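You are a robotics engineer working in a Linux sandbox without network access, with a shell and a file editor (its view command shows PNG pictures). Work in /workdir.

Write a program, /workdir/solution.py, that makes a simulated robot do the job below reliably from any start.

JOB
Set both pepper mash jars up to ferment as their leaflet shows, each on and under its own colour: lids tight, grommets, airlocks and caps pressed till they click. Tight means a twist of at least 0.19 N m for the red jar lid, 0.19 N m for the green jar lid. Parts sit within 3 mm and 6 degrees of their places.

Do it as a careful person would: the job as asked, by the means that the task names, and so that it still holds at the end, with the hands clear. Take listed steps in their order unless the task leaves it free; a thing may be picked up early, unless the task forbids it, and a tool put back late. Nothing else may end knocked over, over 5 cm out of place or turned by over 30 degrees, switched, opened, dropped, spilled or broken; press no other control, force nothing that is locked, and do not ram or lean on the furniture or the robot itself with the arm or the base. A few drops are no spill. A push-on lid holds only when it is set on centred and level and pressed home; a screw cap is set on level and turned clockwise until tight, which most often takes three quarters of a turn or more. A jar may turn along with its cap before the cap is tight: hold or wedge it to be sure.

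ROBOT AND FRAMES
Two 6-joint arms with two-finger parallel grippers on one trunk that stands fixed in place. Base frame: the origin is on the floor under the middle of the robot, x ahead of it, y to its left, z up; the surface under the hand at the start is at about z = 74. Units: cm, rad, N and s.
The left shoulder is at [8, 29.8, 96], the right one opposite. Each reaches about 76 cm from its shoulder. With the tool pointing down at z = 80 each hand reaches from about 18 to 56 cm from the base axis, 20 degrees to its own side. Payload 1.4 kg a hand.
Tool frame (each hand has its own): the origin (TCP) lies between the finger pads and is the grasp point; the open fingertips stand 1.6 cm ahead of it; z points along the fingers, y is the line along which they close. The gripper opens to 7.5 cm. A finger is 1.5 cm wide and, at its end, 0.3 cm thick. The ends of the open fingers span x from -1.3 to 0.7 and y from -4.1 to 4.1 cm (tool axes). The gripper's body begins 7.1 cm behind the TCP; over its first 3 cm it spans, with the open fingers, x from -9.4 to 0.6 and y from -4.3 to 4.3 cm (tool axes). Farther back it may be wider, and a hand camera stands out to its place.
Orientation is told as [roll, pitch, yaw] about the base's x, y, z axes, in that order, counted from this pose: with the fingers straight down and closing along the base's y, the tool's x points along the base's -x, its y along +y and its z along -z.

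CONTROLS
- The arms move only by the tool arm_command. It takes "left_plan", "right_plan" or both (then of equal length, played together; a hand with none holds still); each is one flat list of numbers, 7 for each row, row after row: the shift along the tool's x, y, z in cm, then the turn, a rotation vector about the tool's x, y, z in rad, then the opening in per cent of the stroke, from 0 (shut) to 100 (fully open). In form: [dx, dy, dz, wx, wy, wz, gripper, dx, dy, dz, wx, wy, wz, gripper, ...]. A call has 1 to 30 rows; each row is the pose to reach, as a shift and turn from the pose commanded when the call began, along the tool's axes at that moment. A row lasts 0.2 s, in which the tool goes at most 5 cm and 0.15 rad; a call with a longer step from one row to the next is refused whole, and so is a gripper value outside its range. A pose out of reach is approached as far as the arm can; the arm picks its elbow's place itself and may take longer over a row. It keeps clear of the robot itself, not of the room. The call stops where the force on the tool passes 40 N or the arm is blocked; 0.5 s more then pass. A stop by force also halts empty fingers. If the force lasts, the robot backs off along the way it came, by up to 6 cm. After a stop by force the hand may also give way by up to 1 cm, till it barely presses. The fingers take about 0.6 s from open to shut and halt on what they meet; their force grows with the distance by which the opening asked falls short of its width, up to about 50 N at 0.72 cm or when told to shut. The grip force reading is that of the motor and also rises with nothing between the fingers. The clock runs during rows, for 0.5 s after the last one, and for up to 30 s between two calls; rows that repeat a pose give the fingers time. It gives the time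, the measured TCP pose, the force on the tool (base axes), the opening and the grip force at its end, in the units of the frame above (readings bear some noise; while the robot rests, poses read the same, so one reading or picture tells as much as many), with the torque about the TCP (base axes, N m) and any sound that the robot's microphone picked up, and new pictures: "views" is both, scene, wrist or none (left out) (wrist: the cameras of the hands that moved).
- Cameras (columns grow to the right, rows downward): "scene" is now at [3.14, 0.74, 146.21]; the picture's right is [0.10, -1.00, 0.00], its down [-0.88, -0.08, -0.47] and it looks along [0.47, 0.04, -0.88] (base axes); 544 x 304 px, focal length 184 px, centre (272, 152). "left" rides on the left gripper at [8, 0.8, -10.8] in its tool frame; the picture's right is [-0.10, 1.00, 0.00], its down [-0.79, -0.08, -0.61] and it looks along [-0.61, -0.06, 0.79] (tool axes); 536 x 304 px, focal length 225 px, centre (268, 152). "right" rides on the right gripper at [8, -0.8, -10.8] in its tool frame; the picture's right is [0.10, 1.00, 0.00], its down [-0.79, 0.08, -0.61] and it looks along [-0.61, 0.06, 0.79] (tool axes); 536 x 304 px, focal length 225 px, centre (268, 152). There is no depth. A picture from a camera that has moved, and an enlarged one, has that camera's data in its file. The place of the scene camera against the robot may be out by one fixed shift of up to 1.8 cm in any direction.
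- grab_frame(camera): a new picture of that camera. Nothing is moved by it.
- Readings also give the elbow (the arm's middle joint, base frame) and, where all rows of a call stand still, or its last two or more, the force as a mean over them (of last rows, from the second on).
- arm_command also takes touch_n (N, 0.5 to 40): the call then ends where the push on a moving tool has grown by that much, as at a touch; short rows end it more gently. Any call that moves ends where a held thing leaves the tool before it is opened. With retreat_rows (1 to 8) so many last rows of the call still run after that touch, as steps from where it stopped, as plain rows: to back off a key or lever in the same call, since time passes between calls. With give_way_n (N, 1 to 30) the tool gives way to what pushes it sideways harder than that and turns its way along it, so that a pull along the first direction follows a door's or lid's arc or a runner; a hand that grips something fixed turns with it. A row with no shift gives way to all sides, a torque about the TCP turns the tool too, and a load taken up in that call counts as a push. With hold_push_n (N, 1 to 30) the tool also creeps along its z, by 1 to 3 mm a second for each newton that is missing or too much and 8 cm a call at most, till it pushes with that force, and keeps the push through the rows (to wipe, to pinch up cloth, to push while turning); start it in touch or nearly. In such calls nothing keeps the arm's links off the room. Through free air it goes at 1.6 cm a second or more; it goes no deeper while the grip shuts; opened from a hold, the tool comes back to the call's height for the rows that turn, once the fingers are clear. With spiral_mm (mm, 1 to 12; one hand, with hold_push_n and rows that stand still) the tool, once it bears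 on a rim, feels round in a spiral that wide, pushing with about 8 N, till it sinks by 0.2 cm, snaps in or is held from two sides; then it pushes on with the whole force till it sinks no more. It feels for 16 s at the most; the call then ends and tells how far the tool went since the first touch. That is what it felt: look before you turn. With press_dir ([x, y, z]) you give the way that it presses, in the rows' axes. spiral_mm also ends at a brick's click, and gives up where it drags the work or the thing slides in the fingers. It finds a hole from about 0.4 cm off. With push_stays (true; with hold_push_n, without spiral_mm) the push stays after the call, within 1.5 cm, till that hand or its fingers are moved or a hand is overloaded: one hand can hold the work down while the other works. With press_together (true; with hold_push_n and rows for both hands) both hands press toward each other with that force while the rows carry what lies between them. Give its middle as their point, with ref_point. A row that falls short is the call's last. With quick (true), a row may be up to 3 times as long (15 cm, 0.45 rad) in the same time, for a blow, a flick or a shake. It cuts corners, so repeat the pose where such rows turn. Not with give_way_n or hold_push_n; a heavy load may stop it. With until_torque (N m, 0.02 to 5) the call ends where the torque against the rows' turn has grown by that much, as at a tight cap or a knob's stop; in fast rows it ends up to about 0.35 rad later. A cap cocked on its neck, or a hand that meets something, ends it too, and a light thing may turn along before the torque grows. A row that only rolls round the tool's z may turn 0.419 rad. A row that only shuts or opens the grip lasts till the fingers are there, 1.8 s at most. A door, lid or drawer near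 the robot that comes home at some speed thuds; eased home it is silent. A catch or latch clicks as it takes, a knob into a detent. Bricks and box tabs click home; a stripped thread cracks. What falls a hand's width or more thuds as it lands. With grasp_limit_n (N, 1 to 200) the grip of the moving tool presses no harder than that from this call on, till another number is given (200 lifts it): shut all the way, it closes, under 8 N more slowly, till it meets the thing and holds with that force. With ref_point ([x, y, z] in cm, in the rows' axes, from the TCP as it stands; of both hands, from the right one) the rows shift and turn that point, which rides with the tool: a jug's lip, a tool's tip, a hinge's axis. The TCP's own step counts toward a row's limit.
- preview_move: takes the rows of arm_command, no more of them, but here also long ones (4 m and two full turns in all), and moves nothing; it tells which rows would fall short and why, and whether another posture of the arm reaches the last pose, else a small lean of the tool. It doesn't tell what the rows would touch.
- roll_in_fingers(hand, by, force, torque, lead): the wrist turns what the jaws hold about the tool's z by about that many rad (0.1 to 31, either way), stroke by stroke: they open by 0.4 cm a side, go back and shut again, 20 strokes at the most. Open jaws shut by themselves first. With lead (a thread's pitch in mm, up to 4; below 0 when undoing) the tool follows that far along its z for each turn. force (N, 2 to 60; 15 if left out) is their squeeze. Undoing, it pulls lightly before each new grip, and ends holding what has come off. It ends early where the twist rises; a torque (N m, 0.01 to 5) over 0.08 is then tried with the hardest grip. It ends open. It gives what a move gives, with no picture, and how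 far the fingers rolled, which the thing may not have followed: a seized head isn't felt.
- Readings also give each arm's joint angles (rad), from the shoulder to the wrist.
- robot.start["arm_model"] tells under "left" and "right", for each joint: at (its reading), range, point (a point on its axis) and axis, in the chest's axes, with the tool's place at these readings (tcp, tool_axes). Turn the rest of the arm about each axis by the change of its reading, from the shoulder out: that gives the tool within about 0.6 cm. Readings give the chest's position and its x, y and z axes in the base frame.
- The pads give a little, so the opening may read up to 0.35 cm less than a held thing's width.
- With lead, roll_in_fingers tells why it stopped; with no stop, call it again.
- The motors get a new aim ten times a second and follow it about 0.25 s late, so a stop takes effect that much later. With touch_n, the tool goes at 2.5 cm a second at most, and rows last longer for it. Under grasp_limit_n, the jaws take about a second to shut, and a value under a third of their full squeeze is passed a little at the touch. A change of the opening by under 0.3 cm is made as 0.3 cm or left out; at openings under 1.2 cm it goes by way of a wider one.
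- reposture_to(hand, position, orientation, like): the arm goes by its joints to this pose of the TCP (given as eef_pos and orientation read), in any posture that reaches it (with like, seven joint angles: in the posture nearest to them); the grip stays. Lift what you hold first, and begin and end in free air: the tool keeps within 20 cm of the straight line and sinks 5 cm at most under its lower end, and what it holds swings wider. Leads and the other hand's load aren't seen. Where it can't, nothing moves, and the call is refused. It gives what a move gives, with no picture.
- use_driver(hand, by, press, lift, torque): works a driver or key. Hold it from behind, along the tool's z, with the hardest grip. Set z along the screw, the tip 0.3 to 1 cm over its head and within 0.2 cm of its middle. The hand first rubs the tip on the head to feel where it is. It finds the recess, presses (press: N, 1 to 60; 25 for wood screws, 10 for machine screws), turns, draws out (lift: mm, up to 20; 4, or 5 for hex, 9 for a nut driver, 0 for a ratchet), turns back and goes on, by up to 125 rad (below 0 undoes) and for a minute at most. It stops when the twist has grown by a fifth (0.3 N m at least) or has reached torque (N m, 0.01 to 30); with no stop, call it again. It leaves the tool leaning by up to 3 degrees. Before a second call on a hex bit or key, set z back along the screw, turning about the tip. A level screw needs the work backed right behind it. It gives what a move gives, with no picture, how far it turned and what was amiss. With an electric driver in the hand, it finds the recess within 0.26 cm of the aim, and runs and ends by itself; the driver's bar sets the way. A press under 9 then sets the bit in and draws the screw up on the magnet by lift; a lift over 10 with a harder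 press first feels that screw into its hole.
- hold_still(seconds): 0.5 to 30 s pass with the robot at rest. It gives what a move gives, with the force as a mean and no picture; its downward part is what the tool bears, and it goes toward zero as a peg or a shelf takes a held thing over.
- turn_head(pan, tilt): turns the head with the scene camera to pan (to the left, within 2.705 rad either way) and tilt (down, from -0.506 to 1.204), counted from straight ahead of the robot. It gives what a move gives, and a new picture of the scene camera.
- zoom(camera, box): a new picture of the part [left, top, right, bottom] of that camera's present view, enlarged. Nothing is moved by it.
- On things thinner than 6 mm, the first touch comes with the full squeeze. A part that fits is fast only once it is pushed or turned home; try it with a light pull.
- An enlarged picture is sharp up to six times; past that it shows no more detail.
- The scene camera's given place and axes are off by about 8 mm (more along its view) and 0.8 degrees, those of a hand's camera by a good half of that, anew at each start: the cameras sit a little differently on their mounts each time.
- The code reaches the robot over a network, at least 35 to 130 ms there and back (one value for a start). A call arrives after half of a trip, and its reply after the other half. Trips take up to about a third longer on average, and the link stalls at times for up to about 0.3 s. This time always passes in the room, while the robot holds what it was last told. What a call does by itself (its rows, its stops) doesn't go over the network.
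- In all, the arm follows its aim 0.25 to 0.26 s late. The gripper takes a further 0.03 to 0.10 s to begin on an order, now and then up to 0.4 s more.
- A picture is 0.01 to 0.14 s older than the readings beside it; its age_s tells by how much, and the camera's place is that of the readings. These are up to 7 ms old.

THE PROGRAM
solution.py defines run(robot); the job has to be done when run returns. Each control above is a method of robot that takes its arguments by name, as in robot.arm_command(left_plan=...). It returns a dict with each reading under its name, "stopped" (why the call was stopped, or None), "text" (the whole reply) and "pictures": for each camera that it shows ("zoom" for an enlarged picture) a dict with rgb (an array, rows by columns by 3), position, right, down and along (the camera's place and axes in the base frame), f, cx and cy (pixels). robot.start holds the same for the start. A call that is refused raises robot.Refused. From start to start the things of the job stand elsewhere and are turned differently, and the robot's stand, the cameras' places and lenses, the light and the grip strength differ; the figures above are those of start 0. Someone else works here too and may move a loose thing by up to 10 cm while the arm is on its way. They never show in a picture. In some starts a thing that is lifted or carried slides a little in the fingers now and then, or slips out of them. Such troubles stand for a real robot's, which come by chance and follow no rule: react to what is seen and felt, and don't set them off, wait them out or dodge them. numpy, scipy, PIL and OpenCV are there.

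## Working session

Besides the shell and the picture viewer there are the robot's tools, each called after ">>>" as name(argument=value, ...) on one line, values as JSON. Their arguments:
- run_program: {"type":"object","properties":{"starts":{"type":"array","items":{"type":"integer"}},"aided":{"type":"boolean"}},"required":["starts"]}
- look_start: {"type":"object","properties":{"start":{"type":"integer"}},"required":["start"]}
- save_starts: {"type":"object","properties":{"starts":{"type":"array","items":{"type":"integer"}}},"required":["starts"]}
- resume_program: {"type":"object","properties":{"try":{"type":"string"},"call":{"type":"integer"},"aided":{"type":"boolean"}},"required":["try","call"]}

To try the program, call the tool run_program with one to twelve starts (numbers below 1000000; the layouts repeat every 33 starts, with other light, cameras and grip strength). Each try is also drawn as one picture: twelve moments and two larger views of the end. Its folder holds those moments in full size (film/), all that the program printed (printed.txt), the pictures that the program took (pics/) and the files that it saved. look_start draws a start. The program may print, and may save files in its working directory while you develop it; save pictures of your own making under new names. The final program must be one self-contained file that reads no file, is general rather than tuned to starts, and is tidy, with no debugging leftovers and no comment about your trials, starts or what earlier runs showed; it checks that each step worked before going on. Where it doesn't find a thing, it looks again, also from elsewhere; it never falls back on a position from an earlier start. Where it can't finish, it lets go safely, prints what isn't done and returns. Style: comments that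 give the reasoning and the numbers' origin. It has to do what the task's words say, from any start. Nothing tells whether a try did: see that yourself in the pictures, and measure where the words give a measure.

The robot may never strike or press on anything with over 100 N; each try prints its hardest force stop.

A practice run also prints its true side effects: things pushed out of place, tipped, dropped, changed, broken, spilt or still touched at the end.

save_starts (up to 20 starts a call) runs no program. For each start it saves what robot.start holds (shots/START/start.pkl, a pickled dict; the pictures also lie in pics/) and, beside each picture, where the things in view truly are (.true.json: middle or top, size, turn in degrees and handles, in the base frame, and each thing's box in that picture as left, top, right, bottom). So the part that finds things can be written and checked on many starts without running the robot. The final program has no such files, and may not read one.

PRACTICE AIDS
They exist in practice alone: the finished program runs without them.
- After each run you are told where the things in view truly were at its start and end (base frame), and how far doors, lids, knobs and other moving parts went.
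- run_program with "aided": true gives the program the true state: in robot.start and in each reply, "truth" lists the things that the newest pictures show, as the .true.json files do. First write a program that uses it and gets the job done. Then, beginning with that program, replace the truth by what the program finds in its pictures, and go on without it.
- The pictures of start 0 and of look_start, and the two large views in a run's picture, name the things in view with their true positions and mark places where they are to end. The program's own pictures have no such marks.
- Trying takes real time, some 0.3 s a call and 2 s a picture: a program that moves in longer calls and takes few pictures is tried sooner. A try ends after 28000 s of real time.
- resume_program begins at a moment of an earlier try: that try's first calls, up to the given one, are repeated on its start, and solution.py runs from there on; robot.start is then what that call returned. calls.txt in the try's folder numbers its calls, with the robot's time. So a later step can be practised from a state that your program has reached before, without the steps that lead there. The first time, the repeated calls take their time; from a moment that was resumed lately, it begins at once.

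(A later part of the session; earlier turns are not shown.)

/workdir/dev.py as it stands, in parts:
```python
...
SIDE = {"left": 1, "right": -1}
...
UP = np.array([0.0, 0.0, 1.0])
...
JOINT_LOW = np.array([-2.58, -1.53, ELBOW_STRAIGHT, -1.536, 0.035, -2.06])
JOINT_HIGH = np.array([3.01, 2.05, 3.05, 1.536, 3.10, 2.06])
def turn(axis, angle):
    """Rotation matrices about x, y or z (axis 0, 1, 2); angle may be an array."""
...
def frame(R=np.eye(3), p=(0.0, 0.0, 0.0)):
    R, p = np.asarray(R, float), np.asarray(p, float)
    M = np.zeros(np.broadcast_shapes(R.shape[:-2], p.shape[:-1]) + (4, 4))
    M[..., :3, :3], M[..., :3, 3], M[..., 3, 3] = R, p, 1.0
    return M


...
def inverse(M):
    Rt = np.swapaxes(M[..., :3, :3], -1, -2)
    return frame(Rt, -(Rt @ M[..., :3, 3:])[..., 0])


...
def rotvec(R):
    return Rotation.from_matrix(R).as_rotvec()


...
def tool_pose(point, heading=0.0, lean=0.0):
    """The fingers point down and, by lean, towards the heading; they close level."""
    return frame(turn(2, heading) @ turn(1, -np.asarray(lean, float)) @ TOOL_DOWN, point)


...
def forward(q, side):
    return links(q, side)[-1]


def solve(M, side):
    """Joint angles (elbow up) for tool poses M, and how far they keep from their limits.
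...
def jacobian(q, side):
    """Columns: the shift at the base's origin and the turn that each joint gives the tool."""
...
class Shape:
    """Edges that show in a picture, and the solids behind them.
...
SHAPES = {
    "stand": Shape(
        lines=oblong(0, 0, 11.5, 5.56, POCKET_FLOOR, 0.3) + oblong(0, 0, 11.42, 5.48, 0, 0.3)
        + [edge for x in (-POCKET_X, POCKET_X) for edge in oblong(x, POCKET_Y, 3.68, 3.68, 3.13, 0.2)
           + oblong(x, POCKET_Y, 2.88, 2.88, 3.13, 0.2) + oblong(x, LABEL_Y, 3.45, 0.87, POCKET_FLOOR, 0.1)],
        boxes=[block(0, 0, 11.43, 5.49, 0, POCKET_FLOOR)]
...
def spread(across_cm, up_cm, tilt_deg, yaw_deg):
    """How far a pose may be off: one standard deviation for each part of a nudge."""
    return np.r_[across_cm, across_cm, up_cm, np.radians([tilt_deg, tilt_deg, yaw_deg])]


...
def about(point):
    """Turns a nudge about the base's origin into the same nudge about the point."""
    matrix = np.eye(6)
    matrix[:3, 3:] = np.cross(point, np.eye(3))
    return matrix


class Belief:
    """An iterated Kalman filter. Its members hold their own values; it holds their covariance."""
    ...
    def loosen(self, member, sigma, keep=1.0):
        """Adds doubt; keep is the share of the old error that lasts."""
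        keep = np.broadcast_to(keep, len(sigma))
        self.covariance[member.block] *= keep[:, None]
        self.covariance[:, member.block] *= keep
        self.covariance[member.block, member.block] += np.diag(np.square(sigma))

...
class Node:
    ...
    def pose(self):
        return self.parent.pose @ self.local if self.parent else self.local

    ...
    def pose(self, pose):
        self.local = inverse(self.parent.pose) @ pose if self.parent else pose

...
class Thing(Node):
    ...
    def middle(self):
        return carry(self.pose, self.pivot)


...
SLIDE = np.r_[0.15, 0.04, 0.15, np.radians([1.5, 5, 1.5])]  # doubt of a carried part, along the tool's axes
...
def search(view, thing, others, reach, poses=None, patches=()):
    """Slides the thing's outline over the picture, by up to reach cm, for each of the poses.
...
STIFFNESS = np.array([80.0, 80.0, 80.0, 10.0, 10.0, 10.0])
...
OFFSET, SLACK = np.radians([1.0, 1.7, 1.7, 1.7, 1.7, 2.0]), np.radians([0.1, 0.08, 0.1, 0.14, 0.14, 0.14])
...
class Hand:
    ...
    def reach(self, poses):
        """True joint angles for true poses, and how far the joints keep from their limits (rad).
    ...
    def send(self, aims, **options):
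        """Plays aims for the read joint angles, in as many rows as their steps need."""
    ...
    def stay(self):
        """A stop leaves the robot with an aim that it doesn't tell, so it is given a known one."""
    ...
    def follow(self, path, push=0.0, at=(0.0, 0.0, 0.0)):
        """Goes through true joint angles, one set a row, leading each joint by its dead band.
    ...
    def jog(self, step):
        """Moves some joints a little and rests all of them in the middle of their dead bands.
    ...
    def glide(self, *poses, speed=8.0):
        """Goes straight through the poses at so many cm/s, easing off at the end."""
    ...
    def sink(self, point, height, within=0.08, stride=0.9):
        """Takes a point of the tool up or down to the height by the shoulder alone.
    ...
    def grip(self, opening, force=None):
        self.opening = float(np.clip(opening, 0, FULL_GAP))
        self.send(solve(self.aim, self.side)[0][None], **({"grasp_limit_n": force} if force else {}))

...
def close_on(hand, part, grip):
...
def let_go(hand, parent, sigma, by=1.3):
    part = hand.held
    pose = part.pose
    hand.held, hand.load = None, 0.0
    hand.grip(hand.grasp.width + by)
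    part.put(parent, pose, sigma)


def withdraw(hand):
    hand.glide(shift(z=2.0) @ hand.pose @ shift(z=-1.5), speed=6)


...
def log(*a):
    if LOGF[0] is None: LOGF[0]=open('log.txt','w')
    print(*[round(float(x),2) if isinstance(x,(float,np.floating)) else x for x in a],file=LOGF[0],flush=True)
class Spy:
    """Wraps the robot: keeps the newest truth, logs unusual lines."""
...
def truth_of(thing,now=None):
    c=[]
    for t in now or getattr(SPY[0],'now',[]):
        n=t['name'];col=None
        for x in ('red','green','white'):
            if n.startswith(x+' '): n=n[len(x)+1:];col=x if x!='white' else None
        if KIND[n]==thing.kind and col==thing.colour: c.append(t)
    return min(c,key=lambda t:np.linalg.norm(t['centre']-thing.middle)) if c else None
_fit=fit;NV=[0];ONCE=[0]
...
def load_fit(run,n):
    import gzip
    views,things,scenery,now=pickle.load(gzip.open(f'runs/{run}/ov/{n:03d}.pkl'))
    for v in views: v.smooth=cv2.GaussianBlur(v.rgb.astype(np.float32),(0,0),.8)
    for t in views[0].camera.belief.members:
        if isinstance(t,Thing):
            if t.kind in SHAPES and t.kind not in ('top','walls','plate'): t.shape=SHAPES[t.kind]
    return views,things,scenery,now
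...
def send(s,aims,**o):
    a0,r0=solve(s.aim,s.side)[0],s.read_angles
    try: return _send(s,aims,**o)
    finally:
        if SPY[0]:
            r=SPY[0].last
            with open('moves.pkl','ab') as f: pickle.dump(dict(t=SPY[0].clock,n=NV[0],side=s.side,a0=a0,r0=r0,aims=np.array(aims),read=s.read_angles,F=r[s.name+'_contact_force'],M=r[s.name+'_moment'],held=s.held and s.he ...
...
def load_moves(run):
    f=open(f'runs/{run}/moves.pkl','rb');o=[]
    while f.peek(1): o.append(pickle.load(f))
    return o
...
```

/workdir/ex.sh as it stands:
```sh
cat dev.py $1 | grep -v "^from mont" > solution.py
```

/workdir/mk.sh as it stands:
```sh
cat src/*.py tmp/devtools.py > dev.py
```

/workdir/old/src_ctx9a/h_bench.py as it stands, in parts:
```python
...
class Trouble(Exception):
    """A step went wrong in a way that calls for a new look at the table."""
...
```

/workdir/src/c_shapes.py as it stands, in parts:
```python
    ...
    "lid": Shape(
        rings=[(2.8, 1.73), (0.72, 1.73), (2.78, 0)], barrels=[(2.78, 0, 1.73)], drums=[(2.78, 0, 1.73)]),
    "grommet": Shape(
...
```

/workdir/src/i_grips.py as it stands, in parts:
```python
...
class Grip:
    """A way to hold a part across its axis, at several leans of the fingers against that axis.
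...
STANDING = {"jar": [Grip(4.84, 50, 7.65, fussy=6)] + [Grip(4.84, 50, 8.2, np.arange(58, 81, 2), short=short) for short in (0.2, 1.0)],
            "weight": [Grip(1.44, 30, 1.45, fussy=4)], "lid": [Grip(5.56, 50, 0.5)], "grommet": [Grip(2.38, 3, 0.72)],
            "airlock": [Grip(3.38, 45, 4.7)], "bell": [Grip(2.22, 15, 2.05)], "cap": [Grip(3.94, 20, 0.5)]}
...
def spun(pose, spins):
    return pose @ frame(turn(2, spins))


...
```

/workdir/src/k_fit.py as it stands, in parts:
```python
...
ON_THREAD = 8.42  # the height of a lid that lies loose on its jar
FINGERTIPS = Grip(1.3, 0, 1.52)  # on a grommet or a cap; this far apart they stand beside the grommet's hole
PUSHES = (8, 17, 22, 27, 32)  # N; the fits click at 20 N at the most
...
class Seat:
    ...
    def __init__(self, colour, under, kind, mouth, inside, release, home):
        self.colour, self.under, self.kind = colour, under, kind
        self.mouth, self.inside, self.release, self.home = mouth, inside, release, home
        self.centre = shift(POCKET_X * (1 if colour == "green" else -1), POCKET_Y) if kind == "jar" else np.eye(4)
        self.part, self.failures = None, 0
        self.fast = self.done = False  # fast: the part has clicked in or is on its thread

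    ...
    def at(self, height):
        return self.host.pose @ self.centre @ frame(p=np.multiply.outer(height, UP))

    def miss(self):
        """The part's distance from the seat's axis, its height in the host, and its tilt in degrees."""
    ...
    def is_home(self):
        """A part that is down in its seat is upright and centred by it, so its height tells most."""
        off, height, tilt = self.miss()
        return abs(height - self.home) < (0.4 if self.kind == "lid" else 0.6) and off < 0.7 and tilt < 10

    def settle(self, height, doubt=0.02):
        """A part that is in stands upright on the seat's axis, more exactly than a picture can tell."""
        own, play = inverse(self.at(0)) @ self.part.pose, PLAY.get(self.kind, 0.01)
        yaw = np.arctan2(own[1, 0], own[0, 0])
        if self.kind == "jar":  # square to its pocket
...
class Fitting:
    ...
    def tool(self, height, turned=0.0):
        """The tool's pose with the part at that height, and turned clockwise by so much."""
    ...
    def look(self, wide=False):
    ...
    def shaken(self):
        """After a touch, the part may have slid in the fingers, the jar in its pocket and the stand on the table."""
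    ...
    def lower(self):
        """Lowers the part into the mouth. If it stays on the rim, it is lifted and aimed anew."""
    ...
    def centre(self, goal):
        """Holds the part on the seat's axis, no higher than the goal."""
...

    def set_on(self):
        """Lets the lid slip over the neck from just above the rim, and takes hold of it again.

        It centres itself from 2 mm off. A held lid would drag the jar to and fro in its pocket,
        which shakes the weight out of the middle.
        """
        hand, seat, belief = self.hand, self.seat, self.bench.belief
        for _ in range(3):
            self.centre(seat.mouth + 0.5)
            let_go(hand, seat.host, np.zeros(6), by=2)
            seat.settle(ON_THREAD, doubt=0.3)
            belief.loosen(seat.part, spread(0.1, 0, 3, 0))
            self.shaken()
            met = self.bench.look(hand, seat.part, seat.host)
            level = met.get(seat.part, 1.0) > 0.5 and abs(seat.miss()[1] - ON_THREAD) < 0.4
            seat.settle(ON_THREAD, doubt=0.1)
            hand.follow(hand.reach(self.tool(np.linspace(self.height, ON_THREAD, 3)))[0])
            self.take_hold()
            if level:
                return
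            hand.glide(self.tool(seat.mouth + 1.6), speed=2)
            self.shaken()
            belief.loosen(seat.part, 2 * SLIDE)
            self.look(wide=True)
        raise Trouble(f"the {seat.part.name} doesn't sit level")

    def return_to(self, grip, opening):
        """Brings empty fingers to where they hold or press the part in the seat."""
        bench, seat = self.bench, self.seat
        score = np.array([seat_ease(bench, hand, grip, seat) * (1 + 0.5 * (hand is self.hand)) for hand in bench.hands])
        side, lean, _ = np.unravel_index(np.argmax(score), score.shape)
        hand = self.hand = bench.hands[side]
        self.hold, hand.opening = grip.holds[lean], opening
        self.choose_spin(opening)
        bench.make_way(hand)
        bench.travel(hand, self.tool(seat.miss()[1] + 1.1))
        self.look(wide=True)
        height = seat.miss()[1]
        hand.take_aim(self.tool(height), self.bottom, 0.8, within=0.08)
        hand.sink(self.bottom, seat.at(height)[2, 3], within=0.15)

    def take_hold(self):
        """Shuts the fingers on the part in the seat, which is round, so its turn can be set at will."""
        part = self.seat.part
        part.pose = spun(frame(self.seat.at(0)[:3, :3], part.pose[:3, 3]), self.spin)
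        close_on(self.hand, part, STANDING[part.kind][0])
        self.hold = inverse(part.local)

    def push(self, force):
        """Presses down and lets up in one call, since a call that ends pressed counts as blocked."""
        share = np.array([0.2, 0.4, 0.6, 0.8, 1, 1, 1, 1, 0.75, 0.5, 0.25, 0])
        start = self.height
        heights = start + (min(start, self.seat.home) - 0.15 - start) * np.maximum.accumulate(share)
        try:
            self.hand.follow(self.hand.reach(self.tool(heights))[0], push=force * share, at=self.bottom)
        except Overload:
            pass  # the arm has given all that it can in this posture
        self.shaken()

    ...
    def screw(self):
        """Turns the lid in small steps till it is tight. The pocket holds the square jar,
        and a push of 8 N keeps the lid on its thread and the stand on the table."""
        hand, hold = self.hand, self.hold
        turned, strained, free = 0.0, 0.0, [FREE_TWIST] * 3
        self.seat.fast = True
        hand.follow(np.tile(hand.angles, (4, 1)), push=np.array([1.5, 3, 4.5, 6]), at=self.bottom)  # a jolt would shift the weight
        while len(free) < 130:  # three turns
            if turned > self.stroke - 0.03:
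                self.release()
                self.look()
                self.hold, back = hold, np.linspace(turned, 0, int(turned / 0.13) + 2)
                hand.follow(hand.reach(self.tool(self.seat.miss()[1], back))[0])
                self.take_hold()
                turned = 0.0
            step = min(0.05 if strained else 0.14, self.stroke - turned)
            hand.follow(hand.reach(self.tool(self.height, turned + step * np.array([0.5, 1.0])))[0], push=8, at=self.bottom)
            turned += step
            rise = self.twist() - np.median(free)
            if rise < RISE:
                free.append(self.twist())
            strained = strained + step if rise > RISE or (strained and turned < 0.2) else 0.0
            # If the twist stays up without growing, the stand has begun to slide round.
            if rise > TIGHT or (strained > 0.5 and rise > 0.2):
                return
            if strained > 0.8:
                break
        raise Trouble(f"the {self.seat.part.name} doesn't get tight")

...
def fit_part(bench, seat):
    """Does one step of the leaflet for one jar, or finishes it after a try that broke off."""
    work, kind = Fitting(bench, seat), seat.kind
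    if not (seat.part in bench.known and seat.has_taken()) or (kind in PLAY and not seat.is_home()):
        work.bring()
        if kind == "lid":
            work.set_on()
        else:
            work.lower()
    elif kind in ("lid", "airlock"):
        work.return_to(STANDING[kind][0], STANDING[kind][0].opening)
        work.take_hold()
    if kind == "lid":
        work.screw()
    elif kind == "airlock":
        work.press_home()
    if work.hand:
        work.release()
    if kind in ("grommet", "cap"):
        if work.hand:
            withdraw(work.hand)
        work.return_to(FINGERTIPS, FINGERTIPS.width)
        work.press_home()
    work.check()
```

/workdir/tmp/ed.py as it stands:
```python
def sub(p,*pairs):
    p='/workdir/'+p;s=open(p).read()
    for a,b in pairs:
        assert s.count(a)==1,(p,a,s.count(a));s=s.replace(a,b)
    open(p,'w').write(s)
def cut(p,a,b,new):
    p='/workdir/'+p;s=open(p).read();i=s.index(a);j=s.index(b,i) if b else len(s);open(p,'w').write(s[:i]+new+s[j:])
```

```bash
cd /workdir; cat > tmp/q.py <<'E'
import sys,glob,re
from dev import *
import dev
from multiprocessing import Pool
cases=[]
for d in sorted(glob.glob('runs/04[0-2]_start*')):
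    for l in open(d+'/log.txt'):
        m=re.search(r'lid held.*z 9.*tilt 0\.\d.*#(\d+) met',l)
        if m: cases.append((d[5:],int(m[1])))
OPT=[(2.78,2.8,1.73),(2.80,2.8,1.73),(2.82,2.82,1.73),(2.80,2.82,1.76),(2.84,2.84,1.73)]
def job(c):
    out=[]
    for r,rt,h in OPT:
        SHAPES['lid']=Shape(rings=[(rt,h),(0.72,h),(r,0)],barrels=[(r,0,h)],drums=[(r,0,h)])
        views,things,scenery,now=load_fit(*c);B=views[0].camera.belief;hand=views[0].camera.parent;lid=hand.held
        jar=[t for t in things if t.kind=='jar' and t.colour==lid.colour][0]
        for i in range(3):
            B.loosen(lid,SLIDE);B.loosen(hand,np.r_[np.zeros(6),SLACK])
            met=dev._fit(views,things,scenery,{lid,jar,jar.parent})
        e=lid.middle-jar.middle;tl,tj=truth_of(lid,now),truth_of(jar,now);t=np.array(tl['centre'])-tj['centre']
        v=lid.middle-views[0].eye;v[2]=0;v/=np.linalg.norm(v);d=e-t
        out.append([d@v,d@np.cross(UP,v),d[2],met[lid].max()])
    return out
with Pool(2) as p: R=np.array(p.map(job,cases))
for o,r in zip(OPT,R.transpose(1,0,2)): print(o,'mean',r.mean(0),'sd',r.std(0))
print(R[:,0,:2].T)
E
time ./py tmp/q.py
```

```text
(2.78, 2.8, 1.73) mean [-0.1  -0.02  0.02  0.92] sd [0.09 0.04 0.05 0.04]
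(2.8, 2.8, 1.73) mean [-0.07 -0.02  0.01  0.92] sd [0.09 0.04 0.05 0.03]
(2.82, 2.82, 1.73) mean [-0.05 -0.02  0.    0.91] sd [0.1  0.04 0.05 0.03]
(2.8, 2.82, 1.76) mean [-0.03 -0.01 -0.03  0.93] sd [0.09 0.04 0.05 0.03]
(2.84, 2.84, 1.73) mean [-0.02 -0.01 -0.01  0.89] sd [0.11 0.04 0.06 0.04]
[[-0.03 -0.1  -0.1  -0.07  0.05  0.06  0.   -0.19 -0.12 -0.07 -0.14 -0.18 -0.06 -0.23 -0.17 -0.28 -0.09 -0.23 -0.07 -0.12 -0.13  0.02  0.03 -0.12 -0.17]
 [-0.02 -0.1  -0.02 -0.01 -0.    0.01 -0.05  0.02 -0.01 -0.02 -0.04 -0.06 -0.03 -0.06  0.02  0.05  0.05 -0.01  0.01 -0.08 -0.03 -0.05 -0.05 -0.04 -0.05]]
real	1m21.033s
user	2m33.905s
sys	0m1.005s
```

```bash
cd /workdir; cat > tmp/x.py <<'E'
from ed import *
sub('src/c_shapes.py',('rings=[(2.8, 1.73), (0.72, 1.73), (2.78, 0)], barrels=[(2.78, 0, 1.73)], drums=[(2.78, 0, 1.73)])','rings=[(2.82, 1.73), (0.72, 1.73), (2.8, 0)], barrels=[(2.8, 0, 1.73)], drums=[(2.78, 0, 1.73)])'))
cut('src/k_fit.py','    def set_on(self):','    def return_to(','''    def set_on(self):
        """Lets the lid slip over the neck from just above the rim; it centres itself from 2 mm off.

        A held lid drags the jar to and fro in its pocket, which may shake the weight out of the
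        middle. So it is led all the way down only if the step has failed twice.
        """
        hand, seat, belief = self.hand, self.seat, self.bench.belief
        if seat.failures < 2:
            self.centre(seat.mouth + 0.5)
        else:
            self.lower()
        let_go(hand, seat.host, np.zeros(6), by=2)
        seat.settle(ON_THREAD, doubt=0.3)
        belief.loosen(seat.part, spread(0.1, 0, 3, 0))
        self.shaken()
        met = self.bench.look(hand, seat.part, seat.host)
        level = met.get(seat.part, 1.0) > 0.5 and abs(seat.miss()[1] - ON_THREAD) < 0.4
        seat.settle(ON_THREAD, doubt=0.1)
        if not level:
            self.take_hold(ON_THREAD, 0.0)
            hand.glide(self.tool(seat.mouth + 1.6), speed=2)
            self.shaken()
            belief.loosen(seat.part, 2 * SLIDE)
            raise Trouble(f"the {seat.part.name} lies cocked on the jar")
        withdraw(hand)

''')
cut('src/k_fit.py','    def take_hold(self):','    def push(','''    def take_hold(self, height, turned):
        """Shuts the fingers on the part in the seat, after turning back by so much.

        The part is round, so its own turn can be set at will.
        """
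        hand, seat, part = self.hand, self.seat, self.seat.part
        if turned:
            hand.follow(hand.reach(self.tool(height, np.linspace(turned, 0, int(turned / 0.13) + 2)))[0])
            hand.jog(np.zeros(6))  # else the joints slip on by 4 mm as the fingers shut
        hand.sink(self.bottom, seat.at(height)[2, 3], within=0.15)
        part.pose = spun(frame(seat.at(0)[:3, :3], part.pose[:3, 3]), self.spin)
        close_on(hand, part, STANDING[part.kind][0])
        self.hold = inverse(part.local)

''')
sub('src/k_fit.py',('def take_hold(self, height, turned):','def take_hold(self, turned=0.0):'),
('''        hand, seat, part = self.hand, self.seat, self.seat.part
        if turned:''','''        hand, seat, part, height = self.hand, self.seat, self.seat.part, self.seat.miss()[1]
        if turned:'''),
('self.take_hold(ON_THREAD, 0.0)','self.take_hold()'),
('''        hand, hold = self.hand, self.hold
        turned, strained''','''        self.return_to(SCREWING, SCREWING.opening)
        hand, hold = self.hand, self.hold
        self.take_hold()
        turned, strained'''),
('''                self.hold, back = hold, np.linspace(turned, 0, int(turned / 0.13) + 2)
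                hand.follow(hand.reach(self.tool(self.seat.miss()[1], back))[0])
                self.take_hold()
''','''                self.hold = hold
                self.take_hold(turned)
'''),
('''    elif kind in ("lid", "airlock"):
        work.return_to(STANDING[kind][0], STANDING[kind][0].opening)''','''    elif kind == "airlock":
        work.return_to(STANDING[kind][0], STANDING[kind][0].opening)'''),
('''FINGERTIPS = Grip(''','''SCREWING = Grip(5.56, 50, 0.7)  # 7 mm lower, the fingers would clamp the jar's shoulders along with the lid
FINGERTIPS = Grip('''),
('''        """A part that is down in its seat is upright and centred by it, so its height tells most."""
        off, height, tilt = self.miss()
        return abs(height - self.home) < (0.4 if self.kind == "lid" else 0.6) and off < 0.7 and tilt < 10
''','''        """A part that is down in its seat is upright and centred by it, so its height tells most.

        A lid's height shows to 0.4 mm, and its thread has 4 mm a turn. One that is higher has only
        been jammed by the fingers, unless it proves tight in grip after grip.
        """
        off, height, tilt = self.miss()
        return -0.6 < height - self.home < (0.08 * (1 + self.failures) if self.kind == "lid" else 0.6) and off < 0.7 and tilt < 10
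'''))
E
PYTHONPATH=tmp python3 tmp/x.py; grep -n "def seat_ease" -A22 src/i_grips.py; grep -n "def travel" -A52 src/h_bench.py
```

```text
85:def seat_ease(bench, hand, grip, seat):
86-    """The ease of each lean and spin at the seat and just above it."""
87-    spare = bench.stack(seat.host)
88-    score = np.minimum(*(ease(bench, hand, grip.tools(seat.at(height)), grip.opening, spare)
89-                         for height in (seat.release, seat.mouth + 1.5)))
90-    if seat.kind == "lid":  # it is turned on at once, clockwise
91-        score = np.min([np.roll(score, steps, 1) for steps in range(7)], 0)
92-    return np.where(score > 0, score * lean_ease(grip), score)
93-
94-
95-def lean_ease(grip):
96-    """A moderate lean shows the camera most and loads the wrist least. From 77 degrees on, the lid hides the grommet."""
97-    best = np.radians(50 if grip.lying else 22)
98-    return np.where((grip.leans < 0) | (grip.leans > np.radians(76)), -1, np.exp(-grip.fussy * (grip.leans - best) ** 2))[:, None]
99-
100-
101-def grip_ease(bench, part, grip):
102-    """The ease of each hand, lean and turn on the part. A pose that can be left neither upwards nor backwards is a last resort."""
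103-    spare, tools, scores = [bench.top] + bench.stack(part), grip.tools(part.pose), []
104-    for hand in bench.hands:
105-        score = ease(bench, hand, tools, grip.opening, spare)
106-        good = score > 0.1
107-        exits = ease(bench, hand, np.array([shift(z=8) @ tools[good], tools[good] @ shift(z=-8)]), grip.opening, spare)
286:    def travel(self, hand, goal, spare=()):
287-        """Goes to the goal with room to spare, and the slower the less room there is."""
288-        start = hand.pose
289-        if np.linalg.norm(offset_from(goal, start, np.zeros(3)) * [1, 1, 1, 22, 22, 22]) < 1.2:
290-            return
291-        gap = max(hand.gap, hand.opening)
292-        ends, limits = hand.reach(np.array([start, goal]))
293-        room_at_ends = self.clearance(hand, ends, gap, spare)
294-        if limits[1] < 0 or room_at_ends[1] < -0.2:
295-            raise Trouble(f"no room for the {hand.name} hand")
296-        for wish in (2.5, 1.2):
297-            for corners in self.detours(hand, start, goal):
298-                legs = [np.linalg.norm(offset_from(b, a, np.zeros(3)) * [1, 1, 1, 22, 22, 22]) for a, b in zip([start] + corners, corners)]
299-                poses = np.concatenate([between(a, b, np.linspace(0, 1, int(leg) + 2)[1:])
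300-                                        for a, b, leg in zip([start] + corners, corners, legs)])
301-                q, margin = hand.reach(poses)
302-                if margin.min() < min(0.06, limits.min() - 0.01):
303-                    continue
304-                way = np.concatenate([sum(legs[:i]) + np.linspace(0, leg, int(leg) + 2)[1:] for i, leg in enumerate(legs)])
305-                room = self.clearance(hand, q, gap, spare)
306-                needed = np.minimum(room_at_ends[0] + 0.12 * way, room_at_ends[1] + 0.12 * (way[-1] - way)) - 0.25
307-                if (room > np.minimum(needed, wish)).all():
308-                    to_corner = np.abs(way[:, None] - np.cumsum([0] + legs)).min(1)
309-                    speed = np.minimum(np.minimum(5 + 5 * np.maximum(room, 0), 5 + 3 * to_corner), 14 if hand.load else 21)
310-                    clock = np.cumsum(np.diff(np.r_[0, way]) / speed)
311-                    ticks = np.linspace(0, clock[-1], int(clock[-1] / 0.2) + 2)[1:]
312-                    q = np.r_[[hand.angles], q]
313-                    hand.follow(np.stack([np.interp(ticks, np.r_[0, clock], angle) for angle in q.T], 1))
314-                    if np.abs(hand.angles - q[-1]).max() > 0.05:
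315-                        hand.stay()
316-                        raise Trouble(f"the {hand.name} hand has fallen short")
317-                    return
318-        raise Trouble(f"no free way for the {hand.name} hand")
```

```bash
cd /workdir; ./py tmp/q.py >/dev/null 2>&1 & sleep 0; kill %1 2>/dev/null; cat > tmp/mv.py <<'E'
import sys
from dev import *
run,t0,t1=sys.argv[1],float(sys.argv[2]),float(sys.argv[3])
for m in load_moves(run):
    if t0<m['t']<t1:
        P=forward(m['read'],m['side'])
        print('%.1f'%m['t'],m['who'][-3:-1],'gap',m['gap'],'p',P[:3,3],'want',np.degrees(m['aims'][-1]-m['r0']).round(1),'got',np.degrees(m['read']-m['r0']).round(1),'q',np.degrees(m['read']).round(0),'F',np.round(m['F']))
E
./py tmp/mv.py 042_start57 630 660 | cut -c1-230
```

```text
636.0 ['travel', 'follow'] gap 7.26 p [61.18 17.23 87.04] want [ 28.2  91.6 -52.  -30.3  37.9  60.2] got [ 28.   90.5 -52.3 -29.9  37.5  60. ] q [ 17.  57.  48.  49. 115.  41.] F [ 1. -0.  2.]
638.2 ['take_aim', 'jog'] gap 7.26 p [60.59 17.58 85.55] want [ 0.  -0.6  2.4 -2.2  0.2  0. ] got [-0.1 -0.5  4.  -2.4  0.2  0.1] q [ 17.  56.  53.  47. 115.  41.] F [-6.  2. -2.]
639.2 ['take_aim', 'jog'] gap 7.26 p [60.82 17.49 85.91] want [ 0.   0.  -1.6  0.2  0.  -0.3] got [ 0.  -0.1 -0.5 -0.1  0.  -0.3] q [ 17.  56.  52.  47. 115.  41.] F [ 2. -1.  0.]
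640.3 ['take_aim', 'jog'] gap 7.26 p [60.79 17.54 85.93] want [ 0.   0.  -1.2  0.3 -0.1  0. ] got [-0.1 -0.  -0.1  0.2 -0.1 -0. ] q [ 17.  56.  52.  47. 115.  41.] F [-3.  1. -2.]
641.3 ['take_aim', 'jog'] gap 7.26 p [60.95 17.51 86.04] want [ 0.   0.  -1.1  0.   0.   0. ] got [-0.   0.  -0.2 -0.2  0.   0. ] q [ 17.  56.  52.  47. 115.  41.] F [-4.  2. -1.]
642.3 ['take_aim', 'jog'] gap 7.26 p [60.9  17.53 85.99] want [ 0.   0.  -1.   0.3  0.   0. ] got [-0.  -0.2  0.5 -0.3  0.  -0. ] q [ 17.  56.  52.  47. 115.  41.] F [13. -5.  1.]
643.3 ['take_aim', 'jog'] gap 7.26 p [60.87 17.5  85.97] want [ 0.   0.  -1.5  0.6  0.   0. ] got [ 0.  -0.   0.1 -0.  -0.  -0. ] q [ 17.  56.  52.  47. 115.  41.] F [ 9. -2.  1.]
644.3 ['take_aim', 'jog'] gap 7.26 p [60.91 17.39 85.99] want [ 0.   0.  -1.6  0.6 -0.1  0. ] got [ 0.1 -0.1  0.1 -0.2 -0.1 -0. ] q [ 17.  56.  52.  46. 115.  41.] F [ 3. -1.  0.]
645.3 ['take_aim', 'jog'] gap 7.26 p [60.89 17.3  85.98] want [ 0.   0.  -1.7  0.8  0.   0. ] got [ 0.1 -0.   0.1 -0.1 -0.   0. ] q [ 17.  56.  53.  46. 115.  41.] F [-4.  2. -1.]
646.4 ['take_aim', 'jog'] gap 7.26 p [60.86 17.41 86.04] want [ 0.   0.  -1.8  0.9  0.1  0. ] got [-0.1 -0.1 -0.   0.2  0.1  0.1] q [ 17.  56.  53.  46. 115.  41.] F [ 6. -2. -1.]
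647.4 ['take_aim', 'jog'] gap 7.26 p [61.05 17.46 86.23] want [ 0.   0.  -1.8  0.7  0.   0. ] got [-0.1 -0.  -0.2 -0.2  0.  -0.1] q [ 17.  56.  52.  46. 115.  41.] F [ 9. -3.  1.]
648.4 ['sink', 'jog'] gap 7.26 p [60.66 17.55 85.48] want [0.  0.5 0.  0.  0.  0. ] got [ 0.  -0.   1.5 -0.7 -0.  -0. ] q [ 17.  56.  54.  46. 115.  41.] F [ 9. -4. -0.]
649.6 ['sink', 'jog'] gap 7.26 p [60.36 17.52 85.62] want [ 0.  -0.3  0.   0.   0.   0. ] got [ 0.1 -0.9  1.3 -0.3  0.   0.1] q [ 17.  55.  55.  45. 115.  41.] F [ 7. -2.  0.]
650.6 ['sink', 'jog'] gap 7.26 p [60.09 17.65 85.41] want [ 0.  -0.2  0.   0.   0.   0. ] got [-0.1 -0.7  1.7 -0.9  0.  -0. ] q [ 17.  54.  57.  44. 115.  41.] F [ 6. -3.  0.]
651.6 ['sink', 'jog'] gap 7.26 p [59.89 17.72 85.62] want [ 0.  -0.4  0.   0.   0.   0. ] got [-0.  -1.   1.4 -0.6  0.  -0.1] q [ 17.  53.  58.  44. 115.  41.] F [-1.  0. -1.]
652.6 ['sink', 'jog'] gap 7.26 p [59.83 17.83 85.41] want [ 0.  -0.2  0.   0.   0.   0. ] got [-0.1 -0.6  1.6 -1.4 -0.1  0.1] q [ 17.  53.  60.  42. 115.  41.] F [ 7. -2.  1.]
653.7 ['sink', 'jog'] gap 7.26 p [59.84 17.8  85.85] want [ 0.  -0.4  0.   0.   0.   0. ] got [ 0.  -1.1  1.2 -0.9 -0.   0. ] q [ 17.  52.  61.  41. 115.  41.] F [ 6. -2.  2.]
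656.3 ['close_on', 'close_on'] gap 5.51 p [60.05 17.42 85.87] want [-0.   0.7 -1.2  0.9  0.  -0. ] got [ 0.1  0.1 -0.1 -0.6 -0.7  0.3] q [ 17.  52.  61.  41. 114.  42.] F [-1.  1.  0.]
657.6 ['close_on', 'close_on'] gap 5.43 p [60.07 17.47 85.89] want [-0.1  0.6 -1.1  1.6  0.7 -0.3] got [-0.1 -0.   0.  -0.  -0.1  0. ] q [ 17.  52.  61.  41. 114.  42.] F [ 2. -2. -1.]
659.1 ['screw', 'follow'] gap 5.43 p [60.   17.39 85.69] want [ 0.   2.4  1.5  3.1 -1.6 -0.1] got [ 0.  -0.1  0.7 -0.6 -0.2 -0.2] q [ 17.  51.  62.  40. 114.  41.] F [ 2. -1.  5.]
```

```bash
cd /workdir; cat > tmp/off.py <<'E'
import sys
from dev import *
def offs(run):
    out=[]
    for m in load_moves(run):
        q=m['read'];P=forward(q,m['side']);J=about(P[:3,3])@jacobian(q,m['side'])
        tau=J[:3].T@np.array(m['F'])/100+J[3:].T@np.array(m['M'])
        true=q-tau/STIFFNESS
        aim=np.clip(m['aims'][-1],JOINT_LOW+.01,JOINT_HIGH-.01)
        d=(inverse(forward(aim,m['side']))@forward(true,m['side']))
        out.append((m['t'],m['side'],np.r_[d[:3,3],np.degrees(rotvec(d[:3,:3]))],m['who'][-3:-1],m['held']))
    return out
if __name__=='__main__':
  for run in sys.argv[1:]:
    o=offs(run)
    for s in (1,-1):
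        v=[x for x in o if x[1]==s]
        print(run,s)
        for i in range(0,len(v),40):
            a=np.array([x[2] for x in v[i:i+40]]);print('  t%4.0f'%v[i][0],np.median(a,0),'sd',np.round(a.std(0),1))
E
./py tmp/off.py 042_start57 | cut -c1-150; grep -n "def about" -A8 src/b_kin.py;  grep -n "def torques" -A8 src/b_kin.py
```

```text
042_start57 1
  t   2 [-0.72  0.21 -0.13 -0.41 -1.19  0.02] sd [3.3 1.5 0.7 3.4 7.  2.2]
  t 131 [-0.54  0.09 -0.15 -0.11 -1.35 -0.08] sd [3.9 0.7 0.5 1.3 8.1 0.7]
  t 194 [-0.16  0.07 -0.13 -0.12 -0.46  0.12] sd [2.9 0.9 0.4 1.5 5.9 0.9]
  t 294 [-0.02  0.13 -0.03 -0.27 -0.4   0.16] sd [3.3 1.1 0.4 2.1 6.5 1.9]
  t 366 [ 0.12  0.76 -0.02 -1.7   0.26  0.47] sd [2.3 1.8 0.5 4.3 4.9 1.8]
  t 430 [-0.19  1.03 -0.27 -2.45 -0.27  0.72] sd [2.1 1.8 0.5 4.2 4.6 1.8]
  t 483 [-0.72  0.59 -0.23 -2.18 -1.6   0.95] sd [2.8 2.4 0.6 5.4 5.8 2.5]
  t 538 [ 0.51 -0.6  -0.01  0.86  1.09 -1.09] sd [2.7 3.2 0.9 6.4 4.8 5.7]
  t 624 [ 0.22  1.25 -0.21 -2.93  0.47  1.41] sd [3.3 2.8 0.7 5.9 6.7 4.3]
  t 684 [-0.69  1.2  -0.31 -3.2  -1.48  1.58] sd [3.4 2.4 0.7 5.5 6.7 3.7]
  t 736 [-2.17  1.17 -0.52 -2.82 -4.43  1.6 ] sd [3.4 2.6 0.7 5.8 6.7 3.9]
  t 788 [ 1.39  0.38  0.01 -0.87  2.51  0.22] sd [2.6 1.7 0.5 3.7 5.3 2.5]
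  t 854 [ 1.75 -0.1  -0.08  0.12  3.52  0.05] sd [2.3 0.4 0.2 0.7 5.3 0.4]
  t 918 [ 0.14 -0.05 -0.06  0.    0.13 -0.13] sd [2.5 0.9 0.3 1.9 5.4 0.8]
  t1000 [ 0.01  0.17 -0.07 -0.14  0.28  0.08] sd [2.  1.1 0.3 2.1 3.9 1.9]
  t1296 [-0.47  0.17 -0.09 -0.33 -0.8  -0.08] sd [2.5 1.5 0.5 3.  5.2 2.3]
  t1375 [-0.89  0.68 -0.16 -1.21 -1.93  0.7 ] sd [2.8 0.9 0.5 2.1 6.1 1.3]
042_start57 -1
  t   6 [ 0.13 -0.19 -0.12  0.21  0.3   0.06] sd [2.5 2.  0.7 4.1 5.5 1.2]
  t1114 [ 0.14 -0.23 -0.    0.47  0.21 -0.16] sd [2.  1.5 0.4 3.1 4.2 1.2]
  t1196 [ 0.48 -0.04 -0.14  0.11  0.86 -0.1 ] sd [4.2 0.7 0.3 1.4 8.2 0.9]
138:def torques(q, side, point, force):
139-    """Joint torques (N m) with which the tool exerts a force at one of its points."""
140-    place = (forward(q, side) @ np.r_[point, 1.0])[..., :3]
141-    wrench = np.concatenate([np.broadcast_to(force, place.shape), np.cross(place, force)], -1)
142-    return (wrench[..., None, :] @ jacobian(q, side))[..., 0, :] / 100
```

```bash
cd /workdir; cat > tmp/off.py <<'E'
import sys
from dev import *
def offs(run):
    out=[]
    for m in load_moves(run):
        q=m['read']
        aim=np.clip(m['aims'][-1],JOINT_LOW+.01,JOINT_HIGH-.01)
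        d=(inverse(forward(aim,m['side']))@forward(q,m['side']))
        if m['who'][-3] in('screw','push','release','draw_nearer') or m['who'][-1]=='grip': continue
        out.append((m['t'],m['side'],np.r_[d[:3,3],np.degrees(rotvec(d[:3,:3])),np.degrees(q-aim)],m['who'][-3:-1],m['held']))
    return out
if __name__=='__main__':
  for run in sys.argv[1:]:
    o=offs(run)
    for s in (1,-1):
        v=[x for x in o if x[1]==s]
        print(run,s)
        for i in range(0,len(v),20):
            a=np.array([x[2] for x in v[i:i+20]]);print('  t%4.0f'%v[i][0],np.round(np.median(a,0),1))
E
./py tmp/off.py 042_start57 | cut -c1-150
```

```text
042_start57 1
  t   2 [ 0.5  0.   0.2 -0.   1.   0.   0.   0.4  0.2  0.5 -0.  -0. ]
  t  79 [ 0.1  0.   0.2 -0.1  0.4  0.   0.   0.2  0.2  0.5 -0.  -0. ]
  t 148 [ 2.2 -0.   0.8  0.1  3.7 -0.1 -0.   1.1  0.9  1.6  0.   0. ]
  t 178 [ 2.1 -0.   0.7  0.1  3.5 -0.1  0.   1.   0.9  1.4  0.   0. ]
  t 214 [ 0.1 -0.  -0.  -0.   0.2  0.   0.  -0.1  0.2 -0.2  0.  -0. ]
  t 270 [ 0.2  0.1  0.1 -0.   0.2  0.1 -0.  -0.   0.6 -0.4 -0.   0. ]
  t 311 [ 0.2 -0.   0.  -0.   0.3 -0.   0.   0.   0.3 -0.1  0.1 -0. ]
  t 353 [ 0.2  0.   0.1  0.1  0.1 -0.  -0.  -0.   0.3 -0.3 -0.  -0. ]
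  t 543 [ 0.3  0.1  0.1 -0.2  0.3  0.1 -0.  -0.   0.7 -0.1 -0.   0. ]
  t 603 [ 0.5  0.2  0.3 -0.4  0.5  0.3 -0.  -0.1  1.4 -0.6  0.  -0. ]
  t 820 [ 0.4  0.1  0.2 -0.1  0.4  0.   0.  -0.   0.8 -0.2  0.   0. ]
  t 860 [ 0.4  0.   0.3 -0.1  0.6 -0.  -0.  -0.   0.9 -0.3  0.   0. ]
  t 885 [ 0.2  0.  -0.   0.  -0.  -0.   0.1 -0.   0.6 -0.3  0.   0. ]
  t 933 [ 0.1  0.  -0.  -0.  -0.1 -0.  -0.  -0.1  0.3 -0.2 -0.   0. ]
  t 997 [ 0.   0.  -0.   0.   0.   0.  -0.1 -0.  -0.   0.1 -0.  -0. ]
  t1277 [ 0.1  0.  -0.   0.   0.3 -0.1 -0.   0.1 -0.2  0.4  0.  -0.1]
  t1309 [ 0.   0.1 -0.1  0.   0.1 -0.1 -0.1 -0.2 -0.   0.2 -0.  -0. ]
  t1357 [ 0.   0.1 -0.   0.   0.1 -0.  -0.1  0.3 -0.4  0.3 -0.  -0. ]
  t1400 [ 0.   0.2  0.3 -0.1  0.5 -0.3 -0.2  0.4  0.4 -0.3  0.1  0. ]
042_start57 -1
  t   6 [ 0.1 -0.  -0.1  0.1  0.   0.   0.  -0.2  0.1  0.   0.1  0. ]
  t1088 [-0.   0.  -0.1 -0.  -0.1 -0.  -0.  -0.1  0.1 -0.  -0.  -0. ]
  t1132 [ 0.   0.  -0.  -0.1 -0.   0.  -0.  -0.  -0.   0.  -0.  -0. ]
  t1178 [ 0.1  0.   0.   0.   0.3 -0.   0.1  0.   0.   0.   0.   0. ]
  t1236 [ 0.   0.   0.1 -0.   0.2 -0.   0.   0.2 -0.4  0.1  0.   0. ]
```

```bash
cd /workdir; cat > tmp/q.py <<'E'
import sys,glob
from dev import *
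from off import offs
for d in sorted(glob.glob('runs/042_*')+glob.glob('runs/041_*')):
    run=d[5:];M=[m for m in load_moves(run) if m['who'][-2]=='jog' and m['held']!='jar']
    for s in (1,-1):
        v=[m for m in M if m['side']==s]
        if len(v)<10: continue
        D=np.array([np.r_[m['t'],forward(m['read'],s)[:3,3]-forward(m['aims'][-1],s)[:3,3],np.degrees(rotvec(forward(m['read'],s)[:3,:3]@forward(m['aims'][-1],s)[:3,:3].T))] for m in v])
        print(run,s,' | '.join('t%.0f '%a[0,0]+' '.join('%.1f'%x for x in np.median(a[:,1:],0)) for a in np.array_split(D,max(1,min(5,len(D)//15)))))
E
PYTHONPATH=tmp:. ./py tmp/q.py | cut -c1-220; grep -c reposture runs/042_*/calls.txt; cat py
```

```text
runs/042_start25/calls.txt:0
runs/042_start47/calls.txt:0
runs/042_start48/calls.txt:0
runs/042_start49/calls.txt:1
runs/042_start56/calls.txt:0
runs/042_start57/calls.txt:2
#!/bin/bash
PYTHONPATH=/workdir:$PYTHONPATH OMP_NUM_THREADS=1 OPENBLAS_NUM_THREADS=1 exec python3 "$@"Traceback (most recent call last):
  File "/workdir/tmp/q.py", line 2, in <module>
    from dev import *
  File "/workdir/dev.py", line 10, in <module>
    import cv2
ModuleNotFoundError: No module named 'cv2'
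```

```bash
cd /workdir; ./py tmp/q.py | cut -c1-220
```

```text
042_start25 1 t47 -0.0 0.0 -0.1 0.0 0.1 0.0 | t743 0.0 0.0 0.0 -0.0 -0.1 0.0 | t866 0.0 0.0 0.1 -0.0 -0.2 0.0 | t1001 -0.1 0.0 -0.0 0.1 0.1 0.0 | t1125 -0.0 0.0 0.0 0.1 -0.0 0.0
042_start25 -1 t118 -0.1 0.0 -0.0 0.0 0.1 0.0 | t303 -0.1 -0.1 -0.3 -0.3 0.3 -0.0
042_start47 1 t48 -0.1 0.0 -0.1 0.0 0.2 -0.0 | t182 -0.1 0.0 -0.1 0.1 0.2 -0.0 | t624 -0.1 0.0 -0.2 0.0 0.3 0.0 | t877 0.0 0.0 -0.0 -0.0 0.0 0.0 | t1125 -0.0 0.0 -0.1 0.0 0.1 0.0
042_start47 -1 t231 -0.1 -0.1 -0.3 -0.2 0.4 -0.0 | t283 0.0 0.0 0.0 0.0 -0.1 -0.0 | t1033 -0.0 0.0 0.0 0.1 -0.1 0.0
042_start48 1 t50 -0.0 -0.0 -0.0 0.1 0.1 -0.0 | t270 -0.0 0.0 -0.1 0.1 0.2 -0.0 | t717 -0.0 0.0 -0.0 0.1 0.2 0.0 | t777 -0.0 0.0 -0.0 0.1 0.2 0.0 | t1067 0.1 -0.0 -0.0 -0.0 0.2 -0.0
042_start48 -1 t96 -0.1 -0.0 -0.1 -0.0 0.2 0.0 | t848 0.0 0.0 0.0 0.1 -0.1 -0.0 | t947 0.0 -0.0 -0.0 0.0 -0.0 -0.0
042_start49 1 t49 -0.0 -0.0 -0.0 -0.0 0.1 -0.0 | t259 -0.0 -0.0 -0.0 0.0 0.1 -0.1 | t711 -0.1 0.0 -0.4 0.1 0.2 -0.0 | t805 0.0 -0.0 -0.0 -0.0 -0.0 -0.0 | t1072 -0.0 -0.0 -0.1 0.0 0.0 -0.0
042_start49 -1 t102 -0.0 -0.0 -0.1 -0.1 0.1 -0.0 | t895 0.1 -0.0 0.0 0.0 -0.0 -0.1 | t955 0.1 0.0 0.1 0.2 -0.2 -0.0
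042_start56 1 t49 -0.1 0.0 -0.2 0.0 0.2 -0.0 | t242 -0.0 0.0 -0.2 0.0 0.1 0.0 | t665 0.0 0.0 -0.1 -0.0 -0.1 -0.0 | t837 -0.0 0.0 -0.2 0.1 0.2 -0.0 | t949 0.0 -0.0 -0.1 -0.0 -0.0 0.0
042_start57 1 t53 -0.1 -0.0 -0.2 -0.0 0.2 -0.0 | t307 -0.1 0.1 -0.3 0.1 0.3 0.0 | t644 -0.3 0.1 -0.3 0.1 0.4 0.0 | t880 -0.1 0.0 -0.0 0.1 0.2 0.0 | t1281 0.0 0.0 0.1 0.0 0.1 0.0
042_start57 -1 t1055 0.0 0.0 0.1 0.1 -0.1 0.0 | t1132 0.0 0.0 0.1 0.1 -0.1 -0.0 | t1182 -0.0 0.0 -0.0 -0.1 -0.0 0.0
```

```bash
cd /workdir; cat > tmp/x.py <<'E'
from ed import *
sub('src/k_fit.py',('(0.08 * (1 + self.failures) if self.kind == "lid" else 0.6)','(0.08 * self.tightenings if self.kind == "lid" else 0.6)'),
('self.part, self.failures = None, 0\n','self.part, self.failures, self.tightenings = None, 0, 0\n'),
('''(strained > 0.5 and rise > 0.2):
                return''','''(strained > 0.5 and rise > 0.2):
                self.seat.tightenings += 1
                return'''))
sub('src/i_grips.py',('# it is turned on at once, clockwise','# there must be room to turn it clockwise'))
E
PYTHONPATH=tmp python3 tmp/x.py; sh mk.sh; cat > tmp/e11.py <<'E'
def run(robot):
    robot=Spy(robot);B=Belief()
    for n in SIDE:
        h=Hand(robot,B,n);s=h.side
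        def probe(tag):
            q0=solve(h.aim,s)[0];D=[]
            for k in range(6):
                d=(-1)**k*np.array([.03,.03,.03,.04,.04,.04])*np.array([1,1,-1,1,1,1])
                h.send(np.array([q0+d,q0+d,q0+.5*d,q0]));D.append(h.read_angles-q0)
            D=np.mean(D,0);P=forward(q0+D,s)@inverse(h.aim)
            print(n,tag,np.degrees(D).round(2),forward(q0+D,s)[:3,3]-h.aim[:3,3])
        h.glide(tool_pose((35,s*22,100),0,.3),tool_pose((60,s*20,96),0,.9),speed=15)
        probe('before');q=solve(h.aim,s)[0];h.stay();h.send(q[None]);probe('after')
        h.glide(tool_pose((30,s*32,100),0,.3),speed=15)
E
sh ex.sh tmp/e11.py
```

```text
(no output)
```

>>> run_program(starts=[57,47], aided=true)

```text
start 57: the program ran to its end; ended at 51 s after 32 calls; force stops 0; side effects: none; picture: runs/043_start57/film.png
truly, at the start (base frame, cm): jar stand middle [55.5, 17.6, 75.6], turned -5.0 degrees; red mash jar middle [37.6, 14.0, 78.6], turned -27.0 degrees; glass weight middle [79.5, 42.8, 75.1], turned 25.0 degrees; white airlock bell middle [35.0, 24.9, 75.5], turned 154.0 degrees; green mash jar middle [41.5, -7.3, 78.6], turned -180.0 degrees; glass weight middle [54.2, 4.7, 75.1], turned -17.0 degrees; white airlock bell middle [42.9, 5.2, 75.5], turned 86.0 degrees; red jar lid middle [58.3, 29.8, 74.9], turned 90.0 degrees; red grommet middle [39.6, 27.0, 74.8], turned -42.0 degrees; red airlock middle [49.1, 42.1, 75.7], turned 165.0 degrees; red airlock cap middle [39.8, 47.3, 74.8], turned -39.0 degrees; green jar lid middle [57.0, -3.8, 74.9], turned 75.0 degrees; green grommet middle [38.2, 4.9, 74.8], turned -70.0 degrees; green airlock middle [67.6, -5.8, 75.7], turned 91.0 degrees; green airlock cap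 middle [40.9, -15.2, 74.8], turned -123.0 degrees; airlock rack middle [59.0, -13.5, 75.2], turned -90.0 degrees
truly, at the end (base frame, cm): jar stand middle [55.5, 17.6, 75.6], turned -5.0 degrees; red mash jar middle [37.6, 14.0, 78.6], turned -27.0 degrees; glass weight middle [79.5, 42.8, 75.1], turned 25.0 degrees; white airlock bell middle [35.0, 24.9, 75.5], turned 154.0 degrees; green mash jar middle [41.5, -7.3, 78.6], turned -180.0 degrees; glass weight middle [54.2, 4.7, 75.1], turned -17.0 degrees; white airlock bell middle [42.9, 5.2, 75.5], turned 86.0 degrees; red jar lid middle [58.3, 29.8, 74.9], turned 90.0 degrees; red grommet middle [39.6, 27.0, 74.8], turned -42.0 degrees; red airlock middle [49.1, 42.1, 75.7], turned 165.0 degrees; red airlock cap middle [39.8, 47.3, 74.8], turned -39.0 degrees; green jar lid middle [57.0, -3.8, 74.9], turned 75.0 degrees; green grommet middle [38.2, 4.9, 74.8], turned -70.0 degrees; green airlock middle [67.6, -5.8, 75.7], turned 91.0 degrees; green airlock cap middle [40.9, -15.2, 74.8], turned -123.0 degrees; airlock rack middle [59.0, 43.5, 75.2], turned -90.0 degrees
left before [-0.07  0.17  0.19 -0.11 -0.11 -0.01] [-0.03  0.04 -0.26]
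left after [-0.08 -0.07  0.49 -0.26 -0.11 -0.16] [-0.1   0.08 -0.22]
right before [ 0.1   0.07  0.05  0.13  0.12 -0.02] [-0.07  0.05 -0.14]
right after [-0.02  0.11  0.27 -0.23 -0.05 -0.08] [-0.04 -0.02 -0.23]

start 47: the program ran to its end; ended at 49 s after 32 calls; force stops 0; side effects: none; picture: runs/043_start47/film.png
truly, at the start (base frame, cm): jar stand middle [55.4, 10.0, 75.6], turned -90.0 degrees; red mash jar middle [46.5, 36.0, 78.6], turned -2.0 degrees; glass weight middle [37.6, 35.7, 75.1], turned -80.0 degrees; white airlock bell middle [70.0, 40.5, 75.5], turned 47.0 degrees; green mash jar middle [37.5, -13.8, 78.6], turned 49.0 degrees; glass weight middle [73.2, -16.7, 75.1], turned -170.0 degrees; white airlock bell middle [64.4, 8.7, 75.5], turned -155.0 degrees; red jar lid middle [39.5, 1.8, 74.9], turned -140.0 degrees; red grommet middle [40.0, 27.9, 74.8], turned -66.0 degrees; red airlock middle [41.9, 45.0, 75.7], turned 140.0 degrees; red airlock cap middle [50.2, 43.7, 74.8], turned -53.0 degrees; green jar lid middle [44.1, 16.2, 74.9], turned 4.0 degrees; green grommet middle [35.0, -6.0, 74.8], turned 86.0 degrees; green airlock middle [49.0, -14.6, 75.7], turned 76.0 degrees; green airlock cap middle [58.5, -8.1, 74.8], turned 160.0 degrees; airlock rack middle [59.0, 38.5, 75.2], turned -90.0 degrees
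truly, at the end (base frame, cm): jar stand middle [55.4, 10.0, 75.6], turned -90.0 degrees; red mash jar middle [46.5, 36.0, 78.6], turned -2.0 degrees; glass weight middle [37.6, 35.7, 75.1], turned -80.0 degrees; white airlock bell middle [70.0, 40.5, 75.5], turned 47.0 degrees; green mash jar middle [37.5, -13.8, 78.6], turned 49.0 degrees; glass weight middle [73.2, -16.7, 75.1], turned -170.0 degrees; white airlock bell middle [64.4, 8.7, 75.5], turned -155.0 degrees; red jar lid middle [39.5, 1.8, 74.9], turned -140.0 degrees; red grommet middle [40.0, 27.9, 74.8], turned -66.0 degrees; red airlock middle [41.9, 45.0, 75.7], turned 140.0 degrees; red airlock cap middle [50.2, 43.7, 74.8], turned -53.0 degrees; green jar lid middle [44.1, 16.2, 74.9], turned 4.0 degrees; green grommet middle [35.0, -6.0, 74.8], turned 86.0 degrees; green airlock middle [49.0, -14.6, 75.7], turned 76.0 degrees; green airlock cap middle [58.5, -8.1, 74.8], turned 160.0 degrees; airlock rack middle [59.0, 38.5, 75.2], turned -90.0 degrees
left before [-0.06  0.03  0.16  0.05 -0.04 -0.01] [-0.07  0.07 -0.16]
left after [-0.01  0.04  0.16  0.1   0.05  0.01] [-0.09  0.05 -0.18]
right before [-0.1   0.07  0.26  0.05 -0.15  0.  ] [-0.11 -0.07 -0.27]
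right after [ 0.05  0.12  0.08 -0.    0.05  0.14] [-0.04  0.03 -0.17]
```

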